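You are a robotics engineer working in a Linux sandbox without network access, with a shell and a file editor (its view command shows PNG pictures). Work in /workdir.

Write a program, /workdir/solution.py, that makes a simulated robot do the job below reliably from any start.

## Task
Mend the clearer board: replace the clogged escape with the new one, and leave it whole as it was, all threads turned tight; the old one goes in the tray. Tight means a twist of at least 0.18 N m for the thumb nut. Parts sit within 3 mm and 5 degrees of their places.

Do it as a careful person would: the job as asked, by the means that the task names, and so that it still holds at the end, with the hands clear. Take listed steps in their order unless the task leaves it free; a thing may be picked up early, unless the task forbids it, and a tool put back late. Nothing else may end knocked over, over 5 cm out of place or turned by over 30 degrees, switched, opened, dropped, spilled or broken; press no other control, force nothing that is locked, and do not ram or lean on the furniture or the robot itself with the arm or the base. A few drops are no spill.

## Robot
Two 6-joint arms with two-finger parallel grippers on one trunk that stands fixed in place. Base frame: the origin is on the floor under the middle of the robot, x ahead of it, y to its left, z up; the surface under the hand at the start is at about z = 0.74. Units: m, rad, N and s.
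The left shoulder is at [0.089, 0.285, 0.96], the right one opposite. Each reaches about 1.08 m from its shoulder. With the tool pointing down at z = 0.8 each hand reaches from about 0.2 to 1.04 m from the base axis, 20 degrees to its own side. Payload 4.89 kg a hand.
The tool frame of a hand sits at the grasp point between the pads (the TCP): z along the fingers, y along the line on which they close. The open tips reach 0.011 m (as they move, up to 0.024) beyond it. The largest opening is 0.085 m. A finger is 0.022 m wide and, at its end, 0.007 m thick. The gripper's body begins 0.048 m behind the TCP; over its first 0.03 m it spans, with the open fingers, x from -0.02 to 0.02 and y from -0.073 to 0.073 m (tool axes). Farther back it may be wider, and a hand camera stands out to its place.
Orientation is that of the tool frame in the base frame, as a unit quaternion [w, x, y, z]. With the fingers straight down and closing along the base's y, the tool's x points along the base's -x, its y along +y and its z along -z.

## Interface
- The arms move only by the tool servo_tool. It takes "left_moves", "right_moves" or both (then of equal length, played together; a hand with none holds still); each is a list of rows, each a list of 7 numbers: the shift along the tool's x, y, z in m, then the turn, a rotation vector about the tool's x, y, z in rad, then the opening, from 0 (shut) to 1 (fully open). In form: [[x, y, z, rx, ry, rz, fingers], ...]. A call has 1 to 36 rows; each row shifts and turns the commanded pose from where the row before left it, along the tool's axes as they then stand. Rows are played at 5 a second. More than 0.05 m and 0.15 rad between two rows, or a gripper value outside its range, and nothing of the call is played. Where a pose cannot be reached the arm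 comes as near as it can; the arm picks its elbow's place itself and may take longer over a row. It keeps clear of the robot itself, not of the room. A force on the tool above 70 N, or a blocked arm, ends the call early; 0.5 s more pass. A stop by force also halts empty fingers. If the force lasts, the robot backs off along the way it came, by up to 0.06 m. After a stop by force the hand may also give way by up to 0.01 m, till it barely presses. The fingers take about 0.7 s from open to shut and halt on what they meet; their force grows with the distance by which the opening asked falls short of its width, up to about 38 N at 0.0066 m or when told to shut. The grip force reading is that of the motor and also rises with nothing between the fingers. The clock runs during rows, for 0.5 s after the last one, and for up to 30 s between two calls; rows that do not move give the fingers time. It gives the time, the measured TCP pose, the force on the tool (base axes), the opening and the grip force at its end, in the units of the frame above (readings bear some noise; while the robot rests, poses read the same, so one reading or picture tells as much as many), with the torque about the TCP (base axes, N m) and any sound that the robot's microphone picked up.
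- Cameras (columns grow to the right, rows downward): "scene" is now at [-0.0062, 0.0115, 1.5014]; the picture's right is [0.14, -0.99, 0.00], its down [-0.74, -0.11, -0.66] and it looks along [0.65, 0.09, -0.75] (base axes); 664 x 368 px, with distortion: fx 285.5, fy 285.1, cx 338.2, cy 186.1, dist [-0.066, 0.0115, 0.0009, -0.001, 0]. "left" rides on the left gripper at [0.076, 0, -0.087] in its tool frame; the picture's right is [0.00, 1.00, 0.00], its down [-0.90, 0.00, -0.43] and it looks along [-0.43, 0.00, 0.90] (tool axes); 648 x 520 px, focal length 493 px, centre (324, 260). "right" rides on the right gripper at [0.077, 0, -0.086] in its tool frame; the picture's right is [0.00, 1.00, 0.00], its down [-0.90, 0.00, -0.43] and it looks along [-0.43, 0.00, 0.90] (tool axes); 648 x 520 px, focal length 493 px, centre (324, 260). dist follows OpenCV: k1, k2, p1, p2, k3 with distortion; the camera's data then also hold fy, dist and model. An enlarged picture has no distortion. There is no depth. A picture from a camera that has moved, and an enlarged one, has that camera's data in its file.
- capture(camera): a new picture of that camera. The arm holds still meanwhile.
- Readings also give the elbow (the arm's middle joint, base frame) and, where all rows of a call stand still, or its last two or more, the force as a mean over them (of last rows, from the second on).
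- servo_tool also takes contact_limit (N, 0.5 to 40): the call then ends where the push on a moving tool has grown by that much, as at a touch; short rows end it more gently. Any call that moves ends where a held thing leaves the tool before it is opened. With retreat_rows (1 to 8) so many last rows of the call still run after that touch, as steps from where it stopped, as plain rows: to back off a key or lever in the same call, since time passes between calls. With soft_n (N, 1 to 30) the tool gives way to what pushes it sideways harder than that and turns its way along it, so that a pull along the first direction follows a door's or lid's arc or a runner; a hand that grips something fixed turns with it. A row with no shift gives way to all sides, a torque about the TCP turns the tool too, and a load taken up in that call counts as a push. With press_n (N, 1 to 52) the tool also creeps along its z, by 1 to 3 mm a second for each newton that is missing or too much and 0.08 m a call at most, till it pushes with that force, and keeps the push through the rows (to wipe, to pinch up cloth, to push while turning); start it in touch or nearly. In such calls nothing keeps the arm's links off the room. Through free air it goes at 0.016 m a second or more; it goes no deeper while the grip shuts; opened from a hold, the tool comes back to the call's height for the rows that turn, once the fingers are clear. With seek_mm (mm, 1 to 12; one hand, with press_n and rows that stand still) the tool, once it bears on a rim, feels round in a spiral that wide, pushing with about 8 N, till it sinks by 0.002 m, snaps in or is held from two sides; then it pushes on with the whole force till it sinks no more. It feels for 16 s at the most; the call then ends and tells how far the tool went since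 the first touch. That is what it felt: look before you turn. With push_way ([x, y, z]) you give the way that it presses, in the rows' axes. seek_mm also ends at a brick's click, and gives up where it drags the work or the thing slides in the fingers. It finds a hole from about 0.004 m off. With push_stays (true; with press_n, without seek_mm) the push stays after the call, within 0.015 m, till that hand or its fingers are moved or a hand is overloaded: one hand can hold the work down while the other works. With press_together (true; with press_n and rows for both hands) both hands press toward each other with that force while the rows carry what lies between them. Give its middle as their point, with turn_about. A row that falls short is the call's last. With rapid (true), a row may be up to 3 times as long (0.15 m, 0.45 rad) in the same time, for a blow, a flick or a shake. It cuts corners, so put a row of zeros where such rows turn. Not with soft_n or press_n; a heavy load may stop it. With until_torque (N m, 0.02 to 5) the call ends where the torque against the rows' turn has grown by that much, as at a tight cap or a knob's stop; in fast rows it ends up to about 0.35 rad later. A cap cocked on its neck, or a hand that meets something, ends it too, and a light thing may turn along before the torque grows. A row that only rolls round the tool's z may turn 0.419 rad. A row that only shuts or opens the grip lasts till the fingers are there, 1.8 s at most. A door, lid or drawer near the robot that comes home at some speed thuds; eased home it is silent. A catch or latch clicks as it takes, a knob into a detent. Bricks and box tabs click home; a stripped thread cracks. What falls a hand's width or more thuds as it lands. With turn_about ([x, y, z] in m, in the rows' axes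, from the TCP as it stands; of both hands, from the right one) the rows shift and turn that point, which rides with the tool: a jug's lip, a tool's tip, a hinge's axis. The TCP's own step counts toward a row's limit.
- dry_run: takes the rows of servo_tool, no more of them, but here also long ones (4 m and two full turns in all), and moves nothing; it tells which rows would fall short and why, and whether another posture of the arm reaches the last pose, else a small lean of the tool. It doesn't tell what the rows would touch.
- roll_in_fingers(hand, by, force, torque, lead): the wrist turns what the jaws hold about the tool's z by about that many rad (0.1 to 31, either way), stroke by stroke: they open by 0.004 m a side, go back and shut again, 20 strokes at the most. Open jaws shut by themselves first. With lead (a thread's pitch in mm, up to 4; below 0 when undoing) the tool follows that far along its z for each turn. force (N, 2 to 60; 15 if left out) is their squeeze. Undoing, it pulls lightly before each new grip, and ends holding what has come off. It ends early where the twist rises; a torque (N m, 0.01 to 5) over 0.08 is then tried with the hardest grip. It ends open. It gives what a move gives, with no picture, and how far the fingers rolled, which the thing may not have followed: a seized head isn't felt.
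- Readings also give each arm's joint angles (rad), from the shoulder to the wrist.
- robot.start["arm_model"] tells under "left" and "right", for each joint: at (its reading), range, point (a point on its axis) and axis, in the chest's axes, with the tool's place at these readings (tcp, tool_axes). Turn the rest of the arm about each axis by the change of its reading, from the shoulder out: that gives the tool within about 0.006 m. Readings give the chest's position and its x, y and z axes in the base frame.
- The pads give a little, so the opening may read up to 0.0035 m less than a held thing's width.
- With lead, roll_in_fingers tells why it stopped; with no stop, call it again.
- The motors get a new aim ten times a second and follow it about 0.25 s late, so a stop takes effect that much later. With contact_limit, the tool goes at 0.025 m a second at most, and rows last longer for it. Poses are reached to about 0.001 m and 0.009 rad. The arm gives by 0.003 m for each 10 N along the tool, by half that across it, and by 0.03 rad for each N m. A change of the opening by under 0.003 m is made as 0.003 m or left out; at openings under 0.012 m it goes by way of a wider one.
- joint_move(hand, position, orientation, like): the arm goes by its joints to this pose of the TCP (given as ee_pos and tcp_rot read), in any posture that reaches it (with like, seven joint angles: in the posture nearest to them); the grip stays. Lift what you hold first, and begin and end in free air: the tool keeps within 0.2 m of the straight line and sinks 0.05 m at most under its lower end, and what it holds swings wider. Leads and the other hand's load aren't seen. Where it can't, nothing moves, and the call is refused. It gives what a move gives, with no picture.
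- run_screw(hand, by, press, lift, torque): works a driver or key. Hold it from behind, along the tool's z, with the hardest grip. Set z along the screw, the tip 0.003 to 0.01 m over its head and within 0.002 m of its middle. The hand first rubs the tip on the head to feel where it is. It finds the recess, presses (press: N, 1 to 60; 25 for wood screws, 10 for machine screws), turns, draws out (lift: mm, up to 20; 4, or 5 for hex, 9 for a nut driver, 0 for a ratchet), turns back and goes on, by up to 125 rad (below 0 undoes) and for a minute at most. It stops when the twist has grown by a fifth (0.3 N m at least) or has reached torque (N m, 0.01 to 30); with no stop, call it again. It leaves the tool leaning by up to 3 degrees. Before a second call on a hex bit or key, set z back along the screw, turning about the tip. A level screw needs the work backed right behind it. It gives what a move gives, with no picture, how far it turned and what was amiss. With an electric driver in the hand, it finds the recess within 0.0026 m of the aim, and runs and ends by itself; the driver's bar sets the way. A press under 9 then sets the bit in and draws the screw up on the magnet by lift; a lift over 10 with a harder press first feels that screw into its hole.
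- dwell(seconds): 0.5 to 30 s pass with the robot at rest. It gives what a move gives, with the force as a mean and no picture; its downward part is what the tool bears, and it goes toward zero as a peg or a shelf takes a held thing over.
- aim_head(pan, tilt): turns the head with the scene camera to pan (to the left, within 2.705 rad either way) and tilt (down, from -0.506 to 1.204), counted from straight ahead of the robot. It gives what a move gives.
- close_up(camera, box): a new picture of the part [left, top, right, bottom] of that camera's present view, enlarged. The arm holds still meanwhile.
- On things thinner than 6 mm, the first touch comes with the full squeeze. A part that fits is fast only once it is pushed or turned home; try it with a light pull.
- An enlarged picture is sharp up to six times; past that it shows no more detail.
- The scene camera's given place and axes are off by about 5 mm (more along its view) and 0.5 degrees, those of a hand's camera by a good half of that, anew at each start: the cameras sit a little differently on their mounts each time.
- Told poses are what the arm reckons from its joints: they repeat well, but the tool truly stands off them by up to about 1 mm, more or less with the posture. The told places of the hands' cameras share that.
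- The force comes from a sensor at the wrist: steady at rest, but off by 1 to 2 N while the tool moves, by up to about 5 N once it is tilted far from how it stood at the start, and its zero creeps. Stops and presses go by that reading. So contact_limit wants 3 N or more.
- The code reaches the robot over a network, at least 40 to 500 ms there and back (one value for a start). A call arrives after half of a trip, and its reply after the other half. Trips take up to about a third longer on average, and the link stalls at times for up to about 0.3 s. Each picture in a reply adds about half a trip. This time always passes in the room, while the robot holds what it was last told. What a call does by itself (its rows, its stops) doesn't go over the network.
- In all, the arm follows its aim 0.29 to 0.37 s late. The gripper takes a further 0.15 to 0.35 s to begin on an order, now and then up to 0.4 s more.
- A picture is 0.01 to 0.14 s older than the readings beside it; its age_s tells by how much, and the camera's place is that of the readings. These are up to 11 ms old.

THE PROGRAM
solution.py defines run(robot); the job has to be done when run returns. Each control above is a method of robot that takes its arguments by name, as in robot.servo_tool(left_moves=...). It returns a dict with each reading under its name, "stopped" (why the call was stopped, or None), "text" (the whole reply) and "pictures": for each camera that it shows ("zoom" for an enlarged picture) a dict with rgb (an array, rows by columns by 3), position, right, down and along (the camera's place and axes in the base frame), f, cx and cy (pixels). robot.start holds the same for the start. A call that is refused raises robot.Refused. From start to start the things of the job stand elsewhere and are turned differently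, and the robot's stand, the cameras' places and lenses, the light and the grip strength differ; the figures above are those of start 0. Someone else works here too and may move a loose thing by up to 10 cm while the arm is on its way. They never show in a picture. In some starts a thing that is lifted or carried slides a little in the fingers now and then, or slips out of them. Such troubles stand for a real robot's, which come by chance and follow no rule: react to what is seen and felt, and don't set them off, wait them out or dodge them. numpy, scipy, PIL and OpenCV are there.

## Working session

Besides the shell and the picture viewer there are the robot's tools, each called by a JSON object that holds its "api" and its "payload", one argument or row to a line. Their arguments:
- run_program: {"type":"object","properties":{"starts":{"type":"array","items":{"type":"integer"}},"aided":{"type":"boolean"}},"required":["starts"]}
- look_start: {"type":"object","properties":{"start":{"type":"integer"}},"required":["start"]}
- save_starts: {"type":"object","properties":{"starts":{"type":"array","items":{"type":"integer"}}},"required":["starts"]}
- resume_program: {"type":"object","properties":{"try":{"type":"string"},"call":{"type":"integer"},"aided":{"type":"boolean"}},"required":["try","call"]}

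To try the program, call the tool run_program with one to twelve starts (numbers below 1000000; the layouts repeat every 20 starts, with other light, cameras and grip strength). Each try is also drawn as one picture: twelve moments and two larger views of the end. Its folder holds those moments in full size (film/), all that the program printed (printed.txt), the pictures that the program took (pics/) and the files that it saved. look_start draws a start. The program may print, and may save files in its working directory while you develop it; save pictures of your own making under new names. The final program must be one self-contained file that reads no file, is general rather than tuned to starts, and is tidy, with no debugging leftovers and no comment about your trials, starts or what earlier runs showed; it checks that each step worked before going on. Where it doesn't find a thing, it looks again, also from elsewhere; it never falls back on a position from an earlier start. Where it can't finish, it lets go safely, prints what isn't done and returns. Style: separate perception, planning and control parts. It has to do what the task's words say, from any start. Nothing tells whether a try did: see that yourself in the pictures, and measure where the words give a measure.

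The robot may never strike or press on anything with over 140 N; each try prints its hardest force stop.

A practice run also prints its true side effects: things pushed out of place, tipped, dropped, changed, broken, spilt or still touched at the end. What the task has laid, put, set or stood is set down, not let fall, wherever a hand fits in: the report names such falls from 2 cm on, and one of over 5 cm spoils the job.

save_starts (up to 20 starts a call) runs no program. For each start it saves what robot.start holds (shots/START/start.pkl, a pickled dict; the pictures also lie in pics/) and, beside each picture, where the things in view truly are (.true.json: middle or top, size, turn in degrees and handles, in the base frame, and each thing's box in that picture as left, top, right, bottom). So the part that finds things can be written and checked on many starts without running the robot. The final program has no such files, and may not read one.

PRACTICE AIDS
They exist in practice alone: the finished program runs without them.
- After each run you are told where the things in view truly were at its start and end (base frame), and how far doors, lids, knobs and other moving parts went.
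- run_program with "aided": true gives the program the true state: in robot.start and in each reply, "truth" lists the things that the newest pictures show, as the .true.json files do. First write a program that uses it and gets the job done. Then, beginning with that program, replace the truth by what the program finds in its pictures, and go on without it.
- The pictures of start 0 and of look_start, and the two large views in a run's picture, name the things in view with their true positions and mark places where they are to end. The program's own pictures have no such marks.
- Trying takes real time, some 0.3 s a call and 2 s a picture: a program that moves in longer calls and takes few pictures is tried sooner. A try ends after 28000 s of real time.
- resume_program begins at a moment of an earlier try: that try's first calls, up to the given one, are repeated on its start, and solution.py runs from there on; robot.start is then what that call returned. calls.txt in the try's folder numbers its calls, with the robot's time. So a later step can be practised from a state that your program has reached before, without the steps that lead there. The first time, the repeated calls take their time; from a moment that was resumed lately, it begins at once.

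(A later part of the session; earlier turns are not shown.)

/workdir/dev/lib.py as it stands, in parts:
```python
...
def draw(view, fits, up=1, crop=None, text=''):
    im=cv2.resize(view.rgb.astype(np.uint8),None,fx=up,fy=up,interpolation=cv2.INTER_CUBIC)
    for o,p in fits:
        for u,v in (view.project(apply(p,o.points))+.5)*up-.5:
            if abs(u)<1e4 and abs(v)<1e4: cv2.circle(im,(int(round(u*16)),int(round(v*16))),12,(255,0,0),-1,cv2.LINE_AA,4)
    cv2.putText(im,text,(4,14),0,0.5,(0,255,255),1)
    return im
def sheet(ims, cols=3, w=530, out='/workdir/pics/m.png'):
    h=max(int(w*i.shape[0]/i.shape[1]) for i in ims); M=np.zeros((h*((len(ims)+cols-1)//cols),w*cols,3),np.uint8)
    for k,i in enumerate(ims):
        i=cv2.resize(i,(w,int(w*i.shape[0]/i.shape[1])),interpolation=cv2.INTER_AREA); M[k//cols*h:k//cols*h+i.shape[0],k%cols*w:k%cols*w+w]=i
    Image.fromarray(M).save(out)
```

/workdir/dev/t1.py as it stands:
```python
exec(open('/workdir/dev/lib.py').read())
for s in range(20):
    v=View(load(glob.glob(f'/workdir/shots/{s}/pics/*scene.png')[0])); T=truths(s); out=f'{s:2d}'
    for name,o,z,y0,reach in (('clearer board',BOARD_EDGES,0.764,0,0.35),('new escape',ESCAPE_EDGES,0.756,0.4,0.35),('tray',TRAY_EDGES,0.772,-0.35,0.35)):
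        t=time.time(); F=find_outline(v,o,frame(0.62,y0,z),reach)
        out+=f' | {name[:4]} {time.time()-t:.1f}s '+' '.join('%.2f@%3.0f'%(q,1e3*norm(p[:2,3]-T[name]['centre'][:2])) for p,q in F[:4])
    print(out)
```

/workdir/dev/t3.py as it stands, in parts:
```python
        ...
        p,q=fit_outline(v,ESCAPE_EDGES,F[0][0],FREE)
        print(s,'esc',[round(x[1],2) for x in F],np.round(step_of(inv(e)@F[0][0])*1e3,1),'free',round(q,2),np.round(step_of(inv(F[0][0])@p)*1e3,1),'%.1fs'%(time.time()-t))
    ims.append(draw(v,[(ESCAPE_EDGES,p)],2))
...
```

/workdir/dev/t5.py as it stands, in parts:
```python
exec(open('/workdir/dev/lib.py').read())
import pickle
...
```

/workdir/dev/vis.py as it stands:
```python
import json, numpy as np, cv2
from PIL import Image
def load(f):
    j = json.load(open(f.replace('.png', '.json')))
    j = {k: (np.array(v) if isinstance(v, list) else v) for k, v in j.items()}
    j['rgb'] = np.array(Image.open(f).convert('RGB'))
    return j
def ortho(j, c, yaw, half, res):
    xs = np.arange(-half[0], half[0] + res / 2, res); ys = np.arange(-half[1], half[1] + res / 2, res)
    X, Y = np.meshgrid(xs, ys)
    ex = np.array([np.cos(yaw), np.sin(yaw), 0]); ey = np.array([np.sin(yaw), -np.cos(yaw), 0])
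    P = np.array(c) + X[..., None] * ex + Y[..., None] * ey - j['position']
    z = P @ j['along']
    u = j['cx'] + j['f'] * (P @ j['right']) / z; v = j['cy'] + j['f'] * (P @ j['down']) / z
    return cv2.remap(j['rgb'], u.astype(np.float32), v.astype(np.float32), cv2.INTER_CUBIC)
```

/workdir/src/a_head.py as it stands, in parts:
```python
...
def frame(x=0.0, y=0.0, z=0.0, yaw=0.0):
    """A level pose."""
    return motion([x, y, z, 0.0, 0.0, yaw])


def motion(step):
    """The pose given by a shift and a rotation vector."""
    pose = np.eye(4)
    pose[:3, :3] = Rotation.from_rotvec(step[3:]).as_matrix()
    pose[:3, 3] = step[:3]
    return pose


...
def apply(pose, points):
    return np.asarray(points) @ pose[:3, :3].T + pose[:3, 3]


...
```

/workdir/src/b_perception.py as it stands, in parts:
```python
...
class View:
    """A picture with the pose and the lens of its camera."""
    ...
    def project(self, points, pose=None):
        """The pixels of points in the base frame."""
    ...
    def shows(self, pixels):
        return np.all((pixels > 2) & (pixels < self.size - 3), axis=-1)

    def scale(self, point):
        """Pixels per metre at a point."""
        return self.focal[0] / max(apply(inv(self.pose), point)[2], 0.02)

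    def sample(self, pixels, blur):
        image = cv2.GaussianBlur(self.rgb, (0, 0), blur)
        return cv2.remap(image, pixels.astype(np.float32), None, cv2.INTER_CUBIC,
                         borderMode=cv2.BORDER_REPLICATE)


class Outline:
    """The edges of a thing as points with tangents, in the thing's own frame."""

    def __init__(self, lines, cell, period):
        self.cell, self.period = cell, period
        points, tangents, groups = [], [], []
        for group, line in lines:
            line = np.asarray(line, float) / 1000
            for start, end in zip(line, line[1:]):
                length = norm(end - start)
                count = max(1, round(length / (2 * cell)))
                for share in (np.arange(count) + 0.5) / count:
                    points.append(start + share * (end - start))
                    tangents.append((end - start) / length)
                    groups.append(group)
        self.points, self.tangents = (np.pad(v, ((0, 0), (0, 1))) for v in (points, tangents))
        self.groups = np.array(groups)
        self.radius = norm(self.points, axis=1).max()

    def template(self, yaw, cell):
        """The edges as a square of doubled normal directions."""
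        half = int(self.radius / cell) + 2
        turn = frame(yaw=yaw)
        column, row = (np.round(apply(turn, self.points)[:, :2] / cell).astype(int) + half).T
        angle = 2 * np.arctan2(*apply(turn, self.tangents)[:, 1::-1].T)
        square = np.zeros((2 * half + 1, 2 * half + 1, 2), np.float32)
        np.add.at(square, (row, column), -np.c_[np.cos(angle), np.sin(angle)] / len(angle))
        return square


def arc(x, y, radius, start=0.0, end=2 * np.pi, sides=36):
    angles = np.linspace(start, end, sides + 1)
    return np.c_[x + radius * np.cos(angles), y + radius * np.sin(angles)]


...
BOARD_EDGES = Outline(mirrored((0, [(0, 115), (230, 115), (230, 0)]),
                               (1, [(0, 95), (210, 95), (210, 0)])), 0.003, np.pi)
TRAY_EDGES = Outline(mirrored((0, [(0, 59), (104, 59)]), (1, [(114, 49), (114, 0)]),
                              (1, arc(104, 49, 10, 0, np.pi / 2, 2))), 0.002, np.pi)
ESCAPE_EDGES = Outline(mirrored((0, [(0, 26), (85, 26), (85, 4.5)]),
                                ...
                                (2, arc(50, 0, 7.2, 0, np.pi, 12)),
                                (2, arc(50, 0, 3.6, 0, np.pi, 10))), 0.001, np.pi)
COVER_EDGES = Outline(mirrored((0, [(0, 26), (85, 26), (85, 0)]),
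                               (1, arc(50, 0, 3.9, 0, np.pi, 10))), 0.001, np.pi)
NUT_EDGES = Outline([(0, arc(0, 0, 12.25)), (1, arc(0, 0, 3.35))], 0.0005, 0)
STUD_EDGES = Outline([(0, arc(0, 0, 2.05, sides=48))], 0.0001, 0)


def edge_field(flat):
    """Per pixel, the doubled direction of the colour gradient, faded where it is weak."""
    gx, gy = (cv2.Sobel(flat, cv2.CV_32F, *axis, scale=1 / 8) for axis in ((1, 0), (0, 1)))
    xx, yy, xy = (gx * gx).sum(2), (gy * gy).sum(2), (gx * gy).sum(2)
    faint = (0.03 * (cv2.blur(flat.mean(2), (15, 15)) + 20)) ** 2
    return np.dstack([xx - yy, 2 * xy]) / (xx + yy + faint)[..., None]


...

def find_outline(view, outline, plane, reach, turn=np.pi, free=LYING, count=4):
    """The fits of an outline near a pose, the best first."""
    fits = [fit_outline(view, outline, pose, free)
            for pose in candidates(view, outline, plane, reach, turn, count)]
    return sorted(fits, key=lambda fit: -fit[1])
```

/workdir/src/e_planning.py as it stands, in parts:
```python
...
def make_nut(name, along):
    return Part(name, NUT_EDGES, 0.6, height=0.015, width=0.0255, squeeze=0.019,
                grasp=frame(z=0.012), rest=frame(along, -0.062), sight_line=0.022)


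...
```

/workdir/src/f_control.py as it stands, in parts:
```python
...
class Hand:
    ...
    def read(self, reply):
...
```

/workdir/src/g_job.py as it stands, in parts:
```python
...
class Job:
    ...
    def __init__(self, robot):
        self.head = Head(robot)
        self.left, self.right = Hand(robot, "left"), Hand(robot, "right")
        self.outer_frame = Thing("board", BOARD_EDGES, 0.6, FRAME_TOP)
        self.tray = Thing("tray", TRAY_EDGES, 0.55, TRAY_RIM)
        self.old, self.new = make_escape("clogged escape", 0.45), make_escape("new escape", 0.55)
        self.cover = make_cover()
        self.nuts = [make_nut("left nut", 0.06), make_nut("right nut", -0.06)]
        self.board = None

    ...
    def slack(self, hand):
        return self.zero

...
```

```bash
cd /workdir; cat >> dev/lib.py <<'E'
import pickle
def replay(run, outline=None):
    """yield (n, view, plane, reach, result, truth) for the finds of a run"""
    L=pickle.load(open(f'/workdir/runs/{run}/log.pkl','rb')); calls={e[0]:e for e in L if e[1]!='find'}
    for n,name,kw,r in L:
        if name=='find' and (outline is None or kw['outline']==outline):
            f=glob.glob(f'/workdir/runs/{run}/pics/{n:03d}_*.png')
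            if not f: continue
            v=View(load(f[0])); v.pose=kw['pose']
            yield n,v,kw,r,calls[n][3].get('truth')
E
python3 - <<'E'
exec(open('/workdir/dev/lib.py').read())
ims=[]
for run in ('013_start0','013_start3','013_start14'):
    k=0
    for n,v,kw,r,T in replay(run,'NUT_EDGES'):
        if kw['reach']<0.02 and k<4:
            k+=1
            im=draw(v,[(NUT_EDGES,r[0][0])],3)[750:1350,680:1280].copy(); cv2.putText(im,f'{run} {n} {r[0][1]:.2f} plane z {kw["plane"][2,3]*1e3:.1f} true {max(t["centre"][2] for t in T if t["name"]=="thumb nut")*1e3+7.5:.1f}',(4,20),0,0.6,(0,255,255),2); ims.append(im)
sheet(ims,4,400)
E
grep -v "capture\|close_up" runs/013_start0/dbg.txt | cut -c1-190 | grep -A9 '^\[53\] >>>'; grep -v "capture\|close_up" runs/013_start14/dbg.txt | cut -c1-190 | grep -A24 '^\[173\]' | head -30
```

```text
[53] >>> undoing the left nut
[54]    l t102 7 rows  [681.7 190.8 849.5] j7 0.422 F [-0.4, -0.1, -0.1] Tz -0.01 w 0.0853 0.0  
[55]   find NUT_EDGES (660.2 184.9 787.0 | 105.5 tilt 0.0) [0.64, 0.6, 0.6, 0.42] (660.4 184.8 787.0 | 105.5 tilt 0.0)
[56]    l t105 1 rows  [681.8 190.8 849.5] j7 0.422 F [0.0, -0.3, -0.5] Tz -0.01 w 0.04 0.0  
[57]    l t106 2 rows  [660.5 184.7 829.4] j7 0.436 F [0.5, 0.0, -0.4] Tz -0.01 w 0.04 0.1  
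[58]    l t109 9 rows {'contact_limit': 4.0} [660.9 184.8 800.2] j7 0.436 F [0.4, -0.1, -0.3] Tz 0.01 w 0.04 0.0  
[59]    l t112 9 rows  [661.1 184.6 800.4] j7 -2.854 F [0.5, 0.2, -0.4] Tz 0.01 w 0.04 0.1  
[60]    l t114 1 rows  [661.2 184.9 800.6] j7 -2.854 F [1.0, -0.2, -0.4] Tz -0.07 w 0.0256 29.1  
[61]    l t118 14 rows  [661.5 185.3 801.7] j7 2.85 F [3.2, 0.3, -0.8] Tz -0.03 w 0.0256 29.6  
[62]    l t120 4 rows  [660.6 184.8 802.5] j7 2.848 F [0.2, 0.6, -5.1] Tz -0.01 w 0.0256 29.3  
[173]    l t343 1 rows  [755.4  81.5 814.1] j7 2.852 F [0.2, -0.1, -1.9] Tz -0.01 w 0.0252 22.3  
[174]    l t344 1 rows  [755.4  81.5 814.1] j7 2.852 F [0.8, 0.0, 0.5] Tz -0.01 w 0.0377 0.0  
[175]    l t348 14 rows  [755.5  81.6 814.2] j7 -2.852 F [1.5, -0.3, 0.3] Tz -0.02 w 0.0377 0.2  
[176]    l t350 1 rows  [755.5  81.6 814.2] j7 -2.854 F [1.7, -0.4, 0.5] Tz -0.03 w 0.0255 23.3  
[177]    l t353 14 rows  [756.2  82.4 817.6] j7 -0.101 F [1.0, 0.1, 0.2] Tz -0.01 w 0.0187 0.5 stopped in row 7 (left hand): the held thing left the tool; the commanded pose is now the measu
[178]    l t354 4 rows  [756.2  82.5 819.8] j7 -0.105 F [1.4, 0.2, -0.1] Tz -0.01 w 0.0187 0.0  
[179]    l t356 4 rows  [756.2  82.6 822.5] j7 -0.105 F [0.4, -0.1, -0.3] Tz -0.02 w 0.0187 0.1  
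[180]    l t357 2 rows  [756.2  82.5 819.2] j7 -0.105 F [0.5, 0.3, 0.5] Tz 0.0 w 0.0187 0.0  
[180] >>> Setback: the right nut is not between the fingers
[181]    l t359 1 rows  [756.2  82.6 819.2] j7 -0.105 F [0.7, 0.3, 0.5] Tz 0.0 w 0.0556 0.0  
[182]    l t362 9 rows  [778.4  79.4 869.4] j7 0.133 F [0.9, 0.2, 0.1] Tz 0.01 w 0.0556 0.0  
[183]   find NUT_EDGES (755.6 82.4 805.9 | -21.5 tilt 2.9) [0.58, 0.56, 0.56, 0.56] (747.9 80.5 806.3 | -21.5 tilt 2.9)
[183]   find NUT_EDGES (755.6 82.4 805.9 | -21.5 tilt 2.9) [0.78, 0.64, 0.64, 0.33] (749.9 80.4 800.7 | -21.8 tilt 5.5)
[184]    l t363 1 rows  [778.4  79.4 869.5] j7 0.133 F [0.6, 0.4, 0.2] Tz 0.01 w 0.0395 0.1  
[185]    l t365 2 rows  [750.8  80.7 843.9] j7 0.136 F [1.4, 0.1, 1.1] Tz 0.01 w 0.0395 0.1  
[186]    l t367 9 rows {'contact_limit': 4.0} [751.6  80.6 813.6] j7 0.136 F [0.9, 0.4, 1.2] Tz 0.02 w 0.0395 0.1  
[187]    l t370 8 rows  [751.7  80.4 814. ] j7 -2.855 F [1.0, 0.3, 1.2] Tz 0.01 w 0.0395 0.1  
[188]    l t372 1 rows  [751.8  80.6 814.1] j7 -2.855 F [0.5, 2.9, 0.9] Tz -0.01 w 0.0255 23.6  
[189]    l t374 14 rows  [752.8  79.8 818.4] j7 -0.813 F [1.2, -0.4, 2.0] Tz -0.02 w 0.0187 0.4 stopped in row 6 (left hand): the held thing left the tool; the commanded pose is now the meas
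[190]    l t376 4 rows  [753.   79.7 820.4] j7 -0.817 F [1.0, -0.2, 0.6] Tz -0.02 w 0.0187 0.1  
[191]    l t378 4 rows  [753.7  79.5 823.3] j7 -0.817 F [0.8, 0.4, -0.1] Tz 0.0 w 0.0187 0.0  
[192]    l t379 2 rows  [753.4  79.6 819.1] j7 -0.817 F [0.9, -0.3, 0.3] Tz 0.0 w 0.0187 0.0  
[192] >>> Setback: the right nut is not between the fingers
[193]    l t380 1 rows  [753.4  79.7 819. ] j7 -0.817 F [1.1, -0.3, 0.2] Tz 0.01 w 0.0556 0.1  
[194]    l t384 14 rows  [775.5  76.6 868.9] j7 0.134 F [0.8, -0.1, 0.3] Tz -0.01 w 0.0556 0.1  
```

View /workdir/pics/m.png

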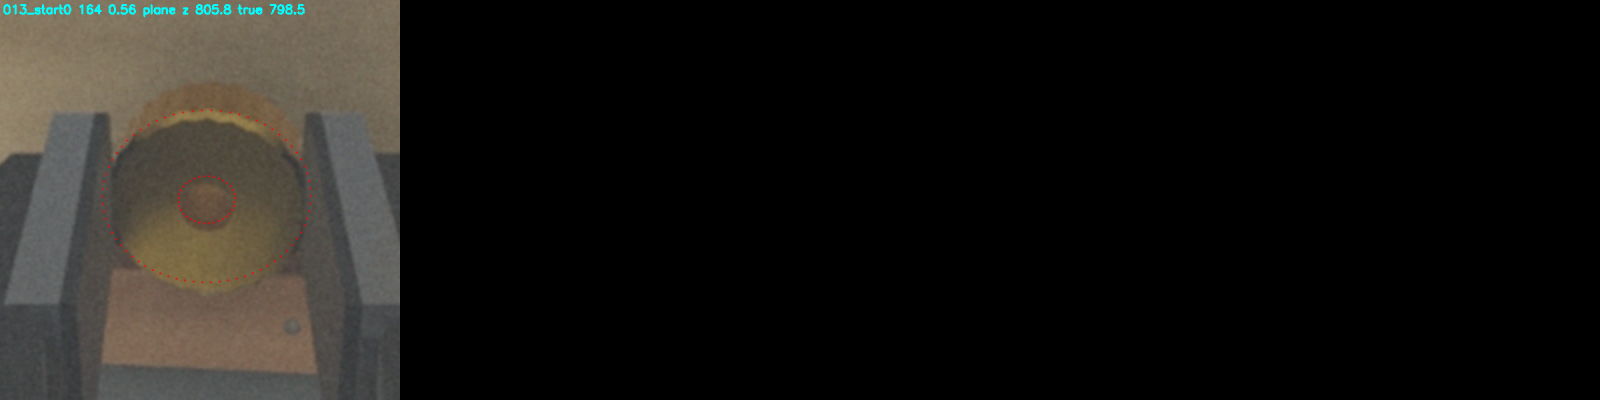

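```bash
cd /workdir; ls runs/013_start0/pics | grep png | tr '\n' ' '; echo; sed -n '100,106p' runs/013_start0/calls.txt | cut -c1-150; grep -v "capture\|close_up" runs/013_start14/dbg.txt | cut -c1-150 | grep -A42 '^\[133\] >>>' | cut -c1-125
```

```text
000_left.png 000_right.png 000_scene.png 005_scene.png 006_zoom.png 008_scene.png 009_zoom.png 011_scene.png 012_zoom.png 013_zoom.png 015_zoom.png 017_scene.png 018_zoom.png 021_right.png 023_right.png 025_right.png 028_right.png 031_right.png 033_right.png 036_right.png 038_right.png 040_right.png 045_left.png 048_left.png 050_left.png 053_left.png 056_left.png 058_left.png 061_left.png 063_left.png 065_left.png 068_left.png 126_left.png 129_left.png 140_left.png 147_left.png 157_left.png 164_left.png 174_left.png 180_left.png 191_left.png 197_left.png 207_left.png 213_left.png 
100 207.1 s servo_tool
101 207.5 s capture
102 209.1 s servo_tool
103 213.9 s servo_tool
104 214.2 s capture
105 215.8 s servo_tool
106 217.2 s servo_tool
[133] >>> undoing the right nut
[134]    l t258 8 rows  [777.9  78.1 849.9] j7 0.138 F [1.0, 0.5, -0.3] Tz 0.0 w 0.0377 0.0  
[135]   find NUT_EDGES (756.1 81.4 787.0 | 82.1 tilt 0.0) [0.56, 0.54, 0.39, 0.25] (756.0 80.7 787.0 | 82.1 tilt 0.0)
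[135]   find NUT_EDGES (756.1 81.4 787.0 | 82.1 tilt 0.0) [0.74, 0.67, 0.56, 0.39] (754.1 81.0 792.5 | 82.1 tilt 3.1)
[136]    l t260 1 rows  [778.   78.2 849.9] j7 0.138 F [0.9, 0.4, -0.3] Tz 0.0 w 0.0403 0.0  
[137]    l t261 2 rows  [754.6  81.2 835.6] j7 0.134 F [1.5, -0.3, 0.9] Tz 0.0 w 0.0403 0.0  
[138]    l t264 9 rows {'contact_limit': 4.0} [754.1  81.6 806.1] j7 0.134 F [0.7, 0.2, 0.6] Tz 0.02 w 0.0403 0.0  
[139]    l t266 8 rows  [754.6  81.7 805.7] j7 -2.854 F [0.6, -0.4, 0.5] Tz -0.01 w 0.0403 0.1  
[140]    l t269 1 rows  [754.6  82.  805.8] j7 -2.854 F [0.3, -0.7, 0.3] Tz -0.01 w 0.0255 23.1  
[141]    l t272 14 rows  [754.3  80.9 806.8] j7 2.85 F [-1.3, -2.2, -0.2] Tz -0.03 w 0.0252 22.5  
[142]    l t274 4 rows  [754.8  82.  808. ] j7 2.852 F [0.3, 0.2, -5.5] Tz 0.02 w 0.0252 22.6  
[143]    l t275 1 rows  [754.8  81.7 807.3] j7 2.852 F [-0.5, 0.3, -0.7] Tz 0.03 w 0.0252 22.9  
[144]    l t276 1 rows  [754.8  81.7 807.3] j7 2.852 F [0.4, -0.2, 0.8] Tz 0.0 w 0.0377 0.0  
[145]    l t280 14 rows  [754.6  81.9 807.2] j7 -2.848 F [0.5, 0.1, 0.8] Tz 0.0 w 0.0377 0.0  
[146]    l t282 1 rows  [754.6  81.5 807.5] j7 -2.85 F [0.4, 0.1, 0.8] Tz -0.02 w 0.0255 23.1  
[147]    l t286 14 rows  [755.   81.  808.3] j7 2.852 F [1.8, -0.6, -0.3] Tz -0.03 w 0.0252 23.5  
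[148]    l t287 4 rows  [755.2  82.1 809.5] j7 2.85 F [0.6, 0.2, -6.1] Tz 0.02 w 0.0252 23.5  
[149]    l t288 1 rows  [755.3  81.3 808.4] j7 2.852 F [0.3, -1.2, -2.0] Tz 0.03 w 0.0252 23.1  
[150]    l t290 1 rows  [755.3  81.3 808.4] j7 2.852 F [0.5, -0.3, 0.1] Tz 0.0 w 0.0377 0.0  
[151]    l t293 14 rows  [755.3  81.4 808.5] j7 -2.85 F [1.1, 0.3, 0.2] Tz 0.01 w 0.0377 0.0  
[152]    l t296 1 rows  [755.1  81.2 808.5] j7 -2.85 F [1.0, 0.0, 0.0] Tz -0.02 w 0.0255 23.1  
[153]    l t300 14 rows  [754.7  80.9 809.7] j7 2.848 F [0.8, -1.3, -2.3] Tz -0.02 w 0.0252 22.8  
[154]    l t301 4 rows  [754.8  82.  810.6] j7 2.85 F [0.7, 0.2, -5.8] Tz 0.0 w 0.0252 23.1  
[155]    l t302 1 rows  [754.8  81.8 809.6] j7 2.852 F [-0.2, 0.3, -1.9] Tz 0.01 w 0.0252 23.4  
[156]    l t304 1 rows  [754.8  81.8 809.7] j7 2.852 F [1.1, 0.0, 0.7] Tz 0.0 w 0.0377 0.1  
[157]    l t307 14 rows  [755.   81.6 809.8] j7 -2.852 F [0.4, -0.5, 0.4] Tz -0.01 w 0.0377 0.0  
[158]    l t309 1 rows  [755.   81.4 809.8] j7 -2.854 F [0.0, -0.4, 0.1] Tz -0.02 w 0.0255 23.2  
[159]    l t313 14 rows  [754.9  81.5 811.1] j7 2.848 F [0.1, -0.4, 1.0] Tz -0.03 w 0.0252 22.9  
[160]    l t315 4 rows  [755.1  81.6 812.2] j7 2.847 F [0.9, 0.4, -5.2] Tz 0.01 w 0.0252 23.2  
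[161]    l t316 1 rows  [755.1  81.5 811. ] j7 2.848 F [0.1, -0.1, -0.4] Tz 0.01 w 0.0252 23.3  
[162]    l t317 1 rows  [755.1  81.6 811.1] j7 2.848 F [1.0, 0.0, 1.0] Tz -0.01 w 0.0377 0.0  
[163]    l t321 14 rows  [755.   81.7 811.3] j7 -2.848 F [0.8, -0.1, 0.1] Tz 0.0 w 0.0377 0.1  
[164]    l t323 1 rows  [755.1  81.5 811.3] j7 -2.852 F [1.0, 0.2, -0.1] Tz -0.02 w 0.0255 23.4  
[165]    l t327 14 rows  [755.   81.8 812.7] j7 2.848 F [0.1, 0.1, -0.2] Tz -0.03 w 0.0252 23.4  
[166]    l t328 4 rows  [755.1  81.9 813.5] j7 2.85 F [0.6, 0.5, -6.3] Tz -0.02 w 0.0252 22.8  
[167]    l t329 1 rows  [755.1  81.6 812.4] j7 2.852 F [-0.1, -0.5, -1.8] Tz -0.01 w 0.0252 22.9  
[168]    l t331 1 rows  [755.1  81.6 812.5] j7 2.852 F [1.0, -0.4, 0.3] Tz 0.0 w 0.0377 0.1  
[169]    l t334 14 rows  [755.   81.8 812.3] j7 -2.852 F [0.7, -0.2, 0.2] Tz 0.0 w 0.0377 0.0  
[170]    l t337 1 rows  [755.1  81.6 812.5] j7 -2.852 F [0.9, -0.2, 0.4] Tz -0.01 w 0.0255 23.5  
[171]    l t340 14 rows  [755.2  81.7 813.9] j7 2.848 F [0.4, -0.2, -0.1] Tz -0.03 w 0.0252 22.8  
[172]    l t342 4 rows  [755.3  81.7 814.7] j7 2.852 F [0.9, 0.7, -6.2] Tz -0.01 w 0.0252 23.5  
[173]    l t343 1 rows  [755.4  81.5 814.1] j7 2.852 F [0.2, -0.1, -1.9] Tz -0.01 w 0.0252 22.3  
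[174]    l t344 1 rows  [755.4  81.5 814.1] j7 2.852 F [0.8, 0.0, 0.5] Tz -0.01 w 0.0377 0.0  
```

```bash
cd /workdir; python3 - <<'E'
s=open('dev/lib.py').read()
s=s[:s.index('def replay')]+'''def replay(run, outline=None):
    """yield (n, view, plane, reach, result, truth) for the finds of a run"""
    L=pickle.load(open(f'/workdir/runs/{run}/log.pkl','rb')); calls={e[0]:e for e in L if e[1]!='find'}
    F=pics(run)
    for n,name,kw,r in L:
        if name=='find' and (outline is None or kw['outline']==outline):
            v=View(load(F[n])); v.pose=kw['pose']; v.file=F[n]
            yield n,v,kw,r,calls[n][3].get('truth')
def pics(run):
    L=pickle.load(open(f'/workdir/runs/{run}/log.pkl','rb'))
    fs=sorted([f for f in glob.glob(f'/workdir/runs/{run}/pics/*.png') if not f.split('/')[-1].startswith('000')],key=lambda f:int(f.split('/')[-1].split('_')[0]))
    ns=[e[0] for e in L if e[1] in('capture','close_up')]
    assert len(ns)==len(fs),(len(ns),len(fs))
    return dict(zip(ns,fs))
'''
open('dev/lib.py','w').write(s)
exec(s)
ims=[]
for run in ('013_start0','013_start3','013_start14'):
    for n,v,kw,r,T in replay(run,'TRAY_EDGES'):
        if n in (10,15,16) or (run!='013_start0'): ims.append(draw(v,[(TRAY_EDGES,r[0][0])] if n!=16 else [],1,text=f'{run} {n} {r[0][1]:.2f}'))
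sheet(ims,3,560)
E
```

```text
(no output)
```

View /workdir/pics/m.png

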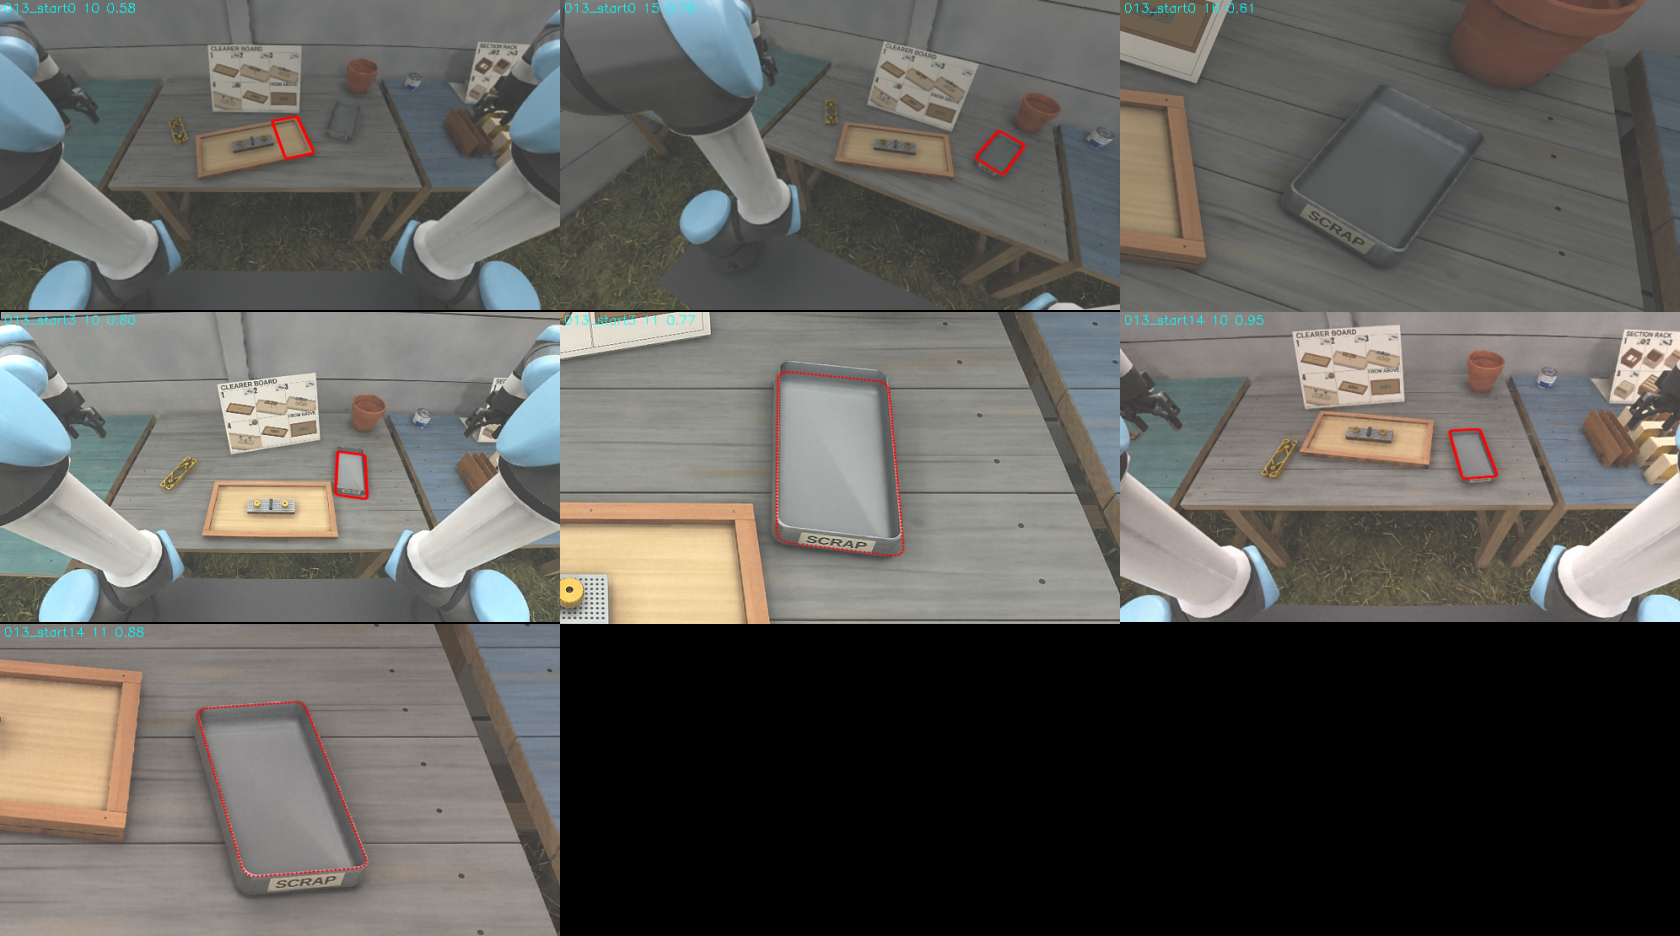

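```bash
cd /workdir; python3 - <<'E'
s=open('src/b_perception.py').read()
a=s.index('    def sample(self'); b=s.index('class Outline')
s=s[:a]+'''    def smoothed(self, blur):
        return cv2.GaussianBlur(self.rgb, (0, 0), blur)


def sample(image, pixels):
    return cv2.remap(image, pixels.astype(np.float32), None, cv2.INTER_CUBIC, borderMode=cv2.BORDER_REPLICATE)


def gradients(image):
    return [cv2.Sobel(image, cv2.CV_32F, *axis, scale=1 / 8) for axis in ((1, 0), (0, 1))]


'''+s[b:]
s=s.replace('''    def __init__(self, lines, cell, period):
        self.cell, self.period = cell, period''','''    def __init__(self, lines, cell, slack, period):
        self.cell = cell        # the step of the coarse search
        self.slack = slack      # how far a true edge may lie off
        self.period = period    # the turn after which it looks the same; 0 if round''')
s=s.replace('(210, 0)])), 0.003, np.pi)','(210, 0)])), 0.003, 0.002, np.pi)').replace('np.pi / 2, 2))), 0.002, np.pi)','np.pi / 2, 2))), 0.002, 0.0015, np.pi)')
s=s.replace('np.pi, 10))), 0.001, np.pi)','np.pi, 10))), 0.001, 0.0003, np.pi)')
s=s.replace('arc(0, 0, 3.35))], 0.0005, 0)','arc(0, 0, 3.35))], 0.0006, 0.00033, 0)\nBORE_EDGES = Outline([(0, arc(0, 0, 3.35, sides=60))], 0.0002, 0.00012, 0)').replace('sides=48))], 0.0001, 0)','sides=48))], 0.0001, 0.00007, 0)')
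a=s.index('def edge_field'); b=s.index('def find_outline')
s=s[:a]+'''def edge_field(flat, seen):
    """Per pixel, the doubled direction of the colour gradient, faded where it is no more than grain."""
    gx, gy = gradients(flat)
    xx, yy, xy = (gx * gx).sum(2), (gy * gy).sum(2), (gx * gy).sum(2)
    grain = np.median((xx + yy)[seen]) + 0.1
    return np.dstack([xx - yy, 2 * xy]) * (seen / (xx + yy + 3 * grain))[..., None].astype(np.float32)


def candidates(view, outline, plane, reach, turn, count, allowed=None):
    """Likely poses of an outline on a plane, within reach and turn of that plane's pose."""
    cell = max(outline.cell, 0.6 / view.scale(plane[:3, 3]))
    side = int(outline.radius / cell) + 2
    half = int(reach / cell) + side
    x, y = np.meshgrid(*[np.arange(-half, half + 1) * cell] * 2)
    points = apply(plane, np.dstack([x, y, 0 * x]))
    pixels = view.project(points)
    seen = view.shows(pixels)
    if not seen.any():
        return []
    flat = sample(view.smoothed(max(0.5, 0.5 * cell * view.scale(plane[:3, 3]))), pixels)
    field = cv2.GaussianBlur(edge_field(flat, seen), (0, 0), 0.7)
    turn = min(turn, outline.period / 2)
    yaws = np.linspace(-turn, turn, 2 * int(turn * outline.radius / (2 * cell)) + 1)
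    scores = np.array([cv2.matchTemplate(field, outline.template(yaw, cell), cv2.TM_CCORR) for yaw in yaws])
    best, found = scores.max(0), []
    if allowed is not None:
        best *= allowed(points[side:-side, side:-side])
    while len(found) < count and best.max() > 0.1:
        row, column = np.unravel_index(best.argmax(), best.shape)
        spot = np.array([column, row]) + side - half
        found.append(plane @ frame(*spot * cell, 0, yaws[scores[:, row, column].argmax()]))
        cv2.circle(best, (int(column), int(row)), max(3, int(reach / cell / 15)), 0, -1)
    return found


class EdgeProbe:
    """Looks across an outline's points for edges, in units of the outline's slack."""

    def __init__(self, view, outline, pose):
        self.view, self.outline = view, outline
        self.unit = max(1.0, outline.slack * view.scale(pose[:3, 3]))
        self.image = view.smoothed(0.55 * self.unit)
        self.grain = self.unit * np.median(norm(np.dstack(gradients(self.image))[::3, ::3], axis=2))

    def __call__(self, pose, span):
        """Per point: its pixel, its normal, the way to the likeliest edge, and whether there is one."""
        points = self.outline.points
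        pixels = self.view.project(apply(pose, points))
        along = self.view.project(apply(pose, points + 1e-4 * self.outline.tangents)) - pixels
        along *= self.unit / (norm(along, axis=1, keepdims=True) + 1e-9)
        normal = along[:, ::-1] * [1, -1]
        ways = np.arange(-span - 1, span + 1.01, 0.5)
        line = pixels[:, None] + ways[:, None] * normal[:, None]
        before, middle, after = (sample(self.image, line + shift * along[:, None]) for shift in (-1, 0, 1))
        profile = (before + middle + after) / 3
        slope = norm(profile[:, 2:] - profile[:, :-2], axis=2)
        low, peak, high, ways = slope[:, :-2], slope[:, 1:-1], slope[:, 2:], ways[2:-2]
        sideways = norm(after - before, axis=2)[:, 2:-2] / 2
        is_edge = (peak >= low) & (peak > high) & (peak > 1.6 * self.grain + 0.3) & (peak > 1.5 * sideways)
        strength = is_edge * np.sqrt(peak) * np.exp(-(ways / span) ** 2)
        pick = np.arange(len(pixels)), strength.argmax(1)
        bend = np.maximum(2 * peak[pick] - low[pick] - high[pick], 1e-9)
        way = ways[pick[1]] + 0.25 * (high[pick] - low[pick]) / bend
        return pixels, normal, way, (strength[pick] > 0) & self.view.shows(pixels)


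LYING, LEVEL, FREE = (0, 1, 5), (0, 1, 2, 5), (0, 1, 2, 3, 4, 5)


def fit_outline(view, outline, pose, free=LYING):
    """Pull an outline onto the picture's edges. Gives its pose and the share of it that is borne out."""
    axes = np.diag([1, 1, 1, *[1 / outline.radius] * 3])[[k for k in free if outline.period or k != 5]]
    axes *= outline.slack
    probe = EdgeProbe(view, outline, pose)
    for span in (5, 5, 4, 3, 2, 2):
        pixels, normal, way, found = probe(pose, span)
        if found.sum() < 12:
            return pose, 0.0
        points, pixels, normal, way = outline.points[found], pixels[found], normal[found], way[found]

        def misfit(values):
            shift = view.project(apply(pose @ motion(values @ axes), points)) - pixels
            return np.r_[(shift * normal).sum(1) / probe.unit ** 2 - way, 0.1 * values]

        fit = least_squares(misfit, np.zeros(len(axes)), loss="cauchy", f_scale=span / 4, max_nfev=10)
        pose = pose @ motion(fit.x @ axes)
    pixels, _, way, found = probe(pose, 1.5)
    borne, shown = found & (np.abs(way) < 1), view.shows(pixels)
    return pose, min(borne[group].sum() / max(shown[group].sum(), 0.6 * group.sum())
                     for group in (outline.groups == g for g in set(outline.groups)))


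def find_outline(view, outline, plane, reach, turn=np.pi, free=LYING, count=4, allowed=None):
    """The fits of an outline near a pose, the best first."""
    fits = [fit_outline(view, outline, pose, free)
            for pose in candidates(view, outline, plane, reach, turn, count, allowed)]
    return sorted(fits, key=lambda fit: -fit[1])


'''
open('src/b_perception.py','w').write(s)
E
sed -i 's/F=find_outline(v,o,frame(0.62,y0,z),reach)/F=find_outline(v,o,frame(0.6,0,z),0.65,count=5,allowed=(lambda P:norm(P[...,:2]-T["clearer board"]["centre"][:2],axis=-1)>0.22) if name=="tray" else None)/' dev/t1.py; python3 dev/t1.py; sed -i 's/\[round(x\[1\],2) for x in F\]/[round(float(x[1]),2) for x in F]/' dev/t3.py; python3 dev/t3.py | grep -v board | cut -c1-170
```

```text
 0 | clea 2.0s 0.98@  2 0.80@ 18 0.65@ 40 0.58@111 | new  2.4s 0.35@  2 0.27@355 0.16@489 0.10@486 | tray 4.0s 0.66@351 0.50@468 0.50@311 0.48@870
 1 | clea 1.9s 0.98@  9 0.83@ 20 0.82@ 22 0.68@ 20 | new  1.7s 0.72@  6 0.39@424 0.23@717 0.19@844 | tray 3.7s 0.89@ 11 0.83@ 18 0.53@845 0.41@800
 2 | clea 1.8s 0.97@  6 0.79@ 24 0.63@ 35 0.63@ 66 | new  2.4s 0.75@  4 0.30@377 0.25@299 0.23@350 | tray 3.8s 0.89@  7 0.55@192 0.53@179 0.53@848
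 3 | clea 1.8s 0.98@  1 0.80@ 18 0.80@ 20 0.78@ 44 | new  1.9s 0.82@  5 0.33@424 0.25@970 0.19@566 | tray 3.7s 0.82@  4 0.78@808 0.64@809 0.62@517
 4 | clea 1.8s 0.98@ 13 0.82@  6 0.66@ 55 0.59@102 | new  1.6s 0.70@ 19 0.36@380 0.19@453 0.08@381 | tray 2.7s 0.95@  9 0.59@583 0.54@183 0.50@806
 5 | clea 1.7s 0.89@ 11 0.82@ 29 0.71@ 30 0.65@134 | new  2.2s 0.90@ 16 0.22@687 0.14@234 0.11@648 | tray 3.8s 0.92@  7 0.61@501 0.53@435 0.53@209
 6 | clea 1.8s 0.99@ 12 0.79@ 30 0.77@  9 0.70@ 34 | new  2.5s 0.82@ 12 0.36@946 0.25@981 0.22@735 | tray 3.8s 0.94@ 11 0.72@ 31 0.67@469 0.47@816
 7 | clea 1.7s 0.93@  4 0.79@ 23 0.73@ 16 0.60@ 81 | new  1.7s 0.67@  7 0.18@345 0.13@839 0.09@525 | tray 3.5s 0.67@347 0.62@533 0.60@352 0.56@405
 8 | clea 1.8s 0.92@ 16 0.84@ 27 0.73@ 21 0.59@ 46 | new  1.6s 0.61@ 18 0.20@465 0.20@613 0.15@373 | tray 3.0s 0.83@ 23 0.62@368 0.61@810 0.54@520
 9 | clea 1.8s 0.99@  7 0.82@ 37 0.82@ 25 0.63@ 36 | new  1.9s 0.74@  9 0.32@366 0.30@510 0.23@575 | tray 3.8s 0.89@ 10 0.75@362 0.63@451 0.62@829
10 | clea 1.8s 0.98@ 10 0.78@ 20 0.67@ 39 0.64@ 79 | new  2.5s 0.84@ 13 0.34@326 0.15@374 0.11@386 | tray 3.8s 0.80@  9 0.77@ 43 0.55@825 0.44@730
11 | clea 1.8s 0.91@  2 0.83@ 17 0.76@ 17 0.63@ 90 | new  1.9s 0.72@  7 0.37@798 0.19@354 0.14@404 | tray 3.8s 0.84@  8 0.71@445 0.53@150 0.45@830
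12 | clea 1.9s 0.89@ 17 0.71@ 27 0.64@ 85 0.63@ 43 | new  1.7s 0.75@ 22 0.41@589 0.21@399 0.18@441 | tray 3.1s 0.92@ 20 0.62@417 0.57@593 0.50@865
13 | clea 1.9s 0.96@  6 0.75@ 21 0.66@ 38 0.55@111 | new  2.7s 0.73@  5 0.23@657 0.23@405 0.12@378 | tray 4.0s 0.75@ 34 0.64@830 0.54@156 0.44@706
14 | clea 1.8s 0.90@  0 0.82@ 19 0.75@ 20 0.55@714 | new  3.0s 0.78@  2 0.25@328 0.21@313 0.13@487 | tray 3.8s 0.97@  2 0.56@533 0.53@480 0.45@ 36
15 | clea 1.8s 0.94@  3 0.87@ 22 0.84@ 32 0.63@ 56 | new  1.6s 0.70@  5 0.25@592 0.24@781 0.21@323 | tray 3.1s 0.94@  5 0.67@ 33 0.61@621 0.57@610
16 | clea 1.8s 0.74@ 17 0.71@ 25 0.64@ 46 0.50@487 | new  1.8s 0.61@ 20 0.26@592 0.08@967 0.07@416 | tray 3.7s 0.73@ 50 0.60@835 0.54@517 0.47@366
17 | clea 1.9s 0.92@  9 0.79@ 26 0.77@ 12 0.54@ 35 | new  1.7s 0.80@ 11 0.24@387 0.23@690 0.19@793 | tray 3.5s 0.80@  9 0.57@ 44 0.54@543 0.44@428
18 | clea 1.9s 0.97@  7 0.81@ 24 0.64@ 31 0.60@ 63 | new  1.9s 0.66@  6 0.30@362 0.12@623 0.12@466 | tray 3.7s 0.89@  7 0.62@654 0.48@225 0.47@544
19 | clea 1.9s 0.98@ 13 0.85@ 15 0.63@ 78 0.57@128 | new  2.0s 0.81@ 11 0.27@371 0.26@449 0.25@335 | tray 3.8s 0.98@ 11 0.63@567 0.59@654 0.53@933
3 esc [0.95, 0.28, 0.15, 0.09] [1.3 0.7 0.  0.  0.  6.4] free 0.97 [ 0.2  0.  -0.4  2.9  4.5  0.6] 1.0s
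3 esc [0.82, 0.15, 0.07, 0.05] [1.3 0.4 0.  0.  0.  6.3] free 0.88 [ 0.3 -0.  -0.5  1.2  2.9  0.1] 1.0s
3 nut 014_left.png 1.00(49.98 -0.00) 1.00(-50.00 -0.02) 0.28(-40.90 -1.42) 0.25(68.34 -15.60) 0.25(-68.13 -15.63) 0.22(71.98 9.43) 0.1s
3 nut 016_left.png 1.00(49.87 0.10) 0.97(-50.03 0.08) 0.31(61.94 80.40) 0.28(-64.39 -27.05) 0.26(67.38 -22.66) 0.19(-45.24 -7.52) 0.1s
3 nut 042_left.png 0.99(-49.95 -0.01) 0.42(50.03 -0.04) 0.25(-71.20 72.07) 0.19(17.30 3.32) 0.19(-32.65 -19.08) 0.17(-69.98 -25.55) 0.1s
3 nut 043_zoom.png 0.94(-49.96 0.03) 0.17(-52.76 -8.57) 0.17(-41.26 2.84) 0.16(-58.76 3.09) 0.11(-42.02 -4.24) 0.00(-26.95 -8.15) 0.2s
3 tray 0.83(-0.8 -2.6) 0.83(2.2 -0.6) 0.83(-0.8 -1.0) 0.68(-16.8 -1.3)
3 tray 0.95(2.5 -2.6) 0.95(1.6 -2.5) 0.47(-12.4 -2.3) 0.47(16.7 -2.7)
12 esc [0.78, 0.32, 0.3, 0.27] [-0.  -0.7  0.   0.   0.  -7.2] free 0.92 [-0.  -0.1 -0.8  7.4 -1.6  0.2] 1.0s
12 esc [0.75, 0.16, 0.14, 0.09] [-0.4 -1.   0.   0.   0.  -6.6] free 0.96 [ 0.3  0.  -0.7 -2.5 -0.4  0. ] 1.0s
12 nut 014_left.png 1.00(49.98 0.02) 1.00(-49.94 0.01) 0.36(69.78 13.89) 0.31(-70.03 -19.30) 0.25(-70.60 13.70) 0.25(70.75 -19.20) 0.1s
12 nut 017_left.png 0.96(-49.96 0.04) 0.81(50.06 0.03) 0.29(-17.52 4.22) 0.28(67.34 -22.85) 0.14(-64.97 -24.80) 0.11(-44.79 -7.48) 0.1s
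12 nut 044_left.png 0.93(-49.67 -0.32) 0.33(-27.74 71.68) 0.31(17.52 2.56) 0.29(-69.83 71.37) 0.25(-69.94 -26.10) 0.15(-70.02 -8.32) 0.1s
12 nut 045_zoom.png 0.86(-49.71 -0.33) 0.17(-52.68 -8.95) 0.17(-58.62 2.46) 0.17(-41.06 2.48) 0.1s
12 tray 0.78(0.6 -2.0) 0.78(0.6 -2.1) 0.76(0.6 -1.5) 0.68(-16.1 -2.0)
12 tray 0.95(1.4 -2.6) 0.94(1.4 -2.6) 0.48(-14.6 -2.7) 0.47(16.1 -2.2)
14 esc [0.97, 0.22, 0.13, 0.12] [-0.1 -1.8  0.   0.   0.  -1.5] free 0.98 [ 0.2  0.  -0.4 -1.4  4.7  0.1] 1.0s
14 esc [0.74, 0.14, 0.11, 0.11] [-0.  -1.5  0.   0.   0.  -1.6] free 0.94 [ 0.3 -0.  -0.6  1.9  1.2  0.1] 1.0s
14 nut 014_left.png 1.00(49.95 -0.05) 1.00(-49.94 -0.03) 0.28(-69.68 13.54) 0.25(69.90 13.67) 0.25(-71.67 -19.07) 0.22(68.24 -20.48) 0.1s
14 nut 016_left.png 0.88(-50.12 -0.07) 0.81(49.85 -0.03) 0.31(-61.44 78.05) 0.29(-67.62 -23.06) 0.22(68.31 -23.00) 0.19(42.36 -7.06) 0.1s
14 nut 043_left.png 0.81(-50.04 0.22) 0.74(49.99 0.28) 0.28(-28.95 72.96) 0.19(17.43 3.55) 0.19(-69.76 -24.38) 0.11(-70.92 73.01) 0.1s
14 nut 044_zoom.png 0.86(-50.05 0.24) 0.21(-58.81 3.26) 0.17(-52.84 -8.36) 0.14(-32.74 3.45) 0.11(-42.15 -3.95) 0.1s
14 tray 0.81(-0.9 -1.0) 0.81(-1.0 -1.1) 0.68(-17.5 -0.7) 0.44(11.3 -1.2)
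14 tray 0.94(-2.0 -1.4) 0.94(-2.2 -1.4) 0.62(12.7 -1.4) 0.44(-18.6 -1.3)
17 esc [0.97, 0.31, 0.24, 0.18] [0.8 1.8 0.  0.  0.  5.3] free 0.98 [-0.2  0.1 -0.9 -0.   0.5  0.3] 1.0s
17 esc [0.85, 0.2, 0.16, 0.16] [0.8 1.6 0.  0.  0.  6.2] free 0.94 [-0.2  0.  -0.6 -0.2  0.9 -0.1] 1.0s
17 nut 014_left.png 1.00(-49.88 -0.17) 0.99(49.98 -0.12) 0.31(69.80 -19.32) 0.31(-69.93 -19.46) 0.28(-71.56 13.78) 0.19(41.97 -4.32) 0.1s
17 nut 017_left.png 1.00(49.70 -0.20) 0.97(-50.11 -0.18) 0.36(63.95 82.87) 0.31(65.37 -24.43) 0.31(-67.59 -22.91) 0.22(-42.67 -7.22) 0.1s
17 nut 044_left.png 0.93(-50.08 -0.08) 0.51(49.79 -0.16) 0.26(-73.50 -19.24) 0.25(-70.64 72.37) 0.22(-72.47 -27.83) 0.19(16.97 3.11) 0.1s
17 nut 045_zoom.png 0.89(-50.07 -0.06) 0.22(-53.00 -9.86) 0.18(-61.58 10.15) 0.07(-59.43 1.78) 0.1s
17 tray 0.81(-3.7 -2.4) 0.81(-3.7 -2.3) 0.81(-3.7 -1.6) 0.65(-20.3 -2.4)
17 tray 0.98(-1.4 -2.5) 0.92(-0.3 -2.5) 0.53(13.6 -2.5) 0.36(-15.6 -2.6)
```

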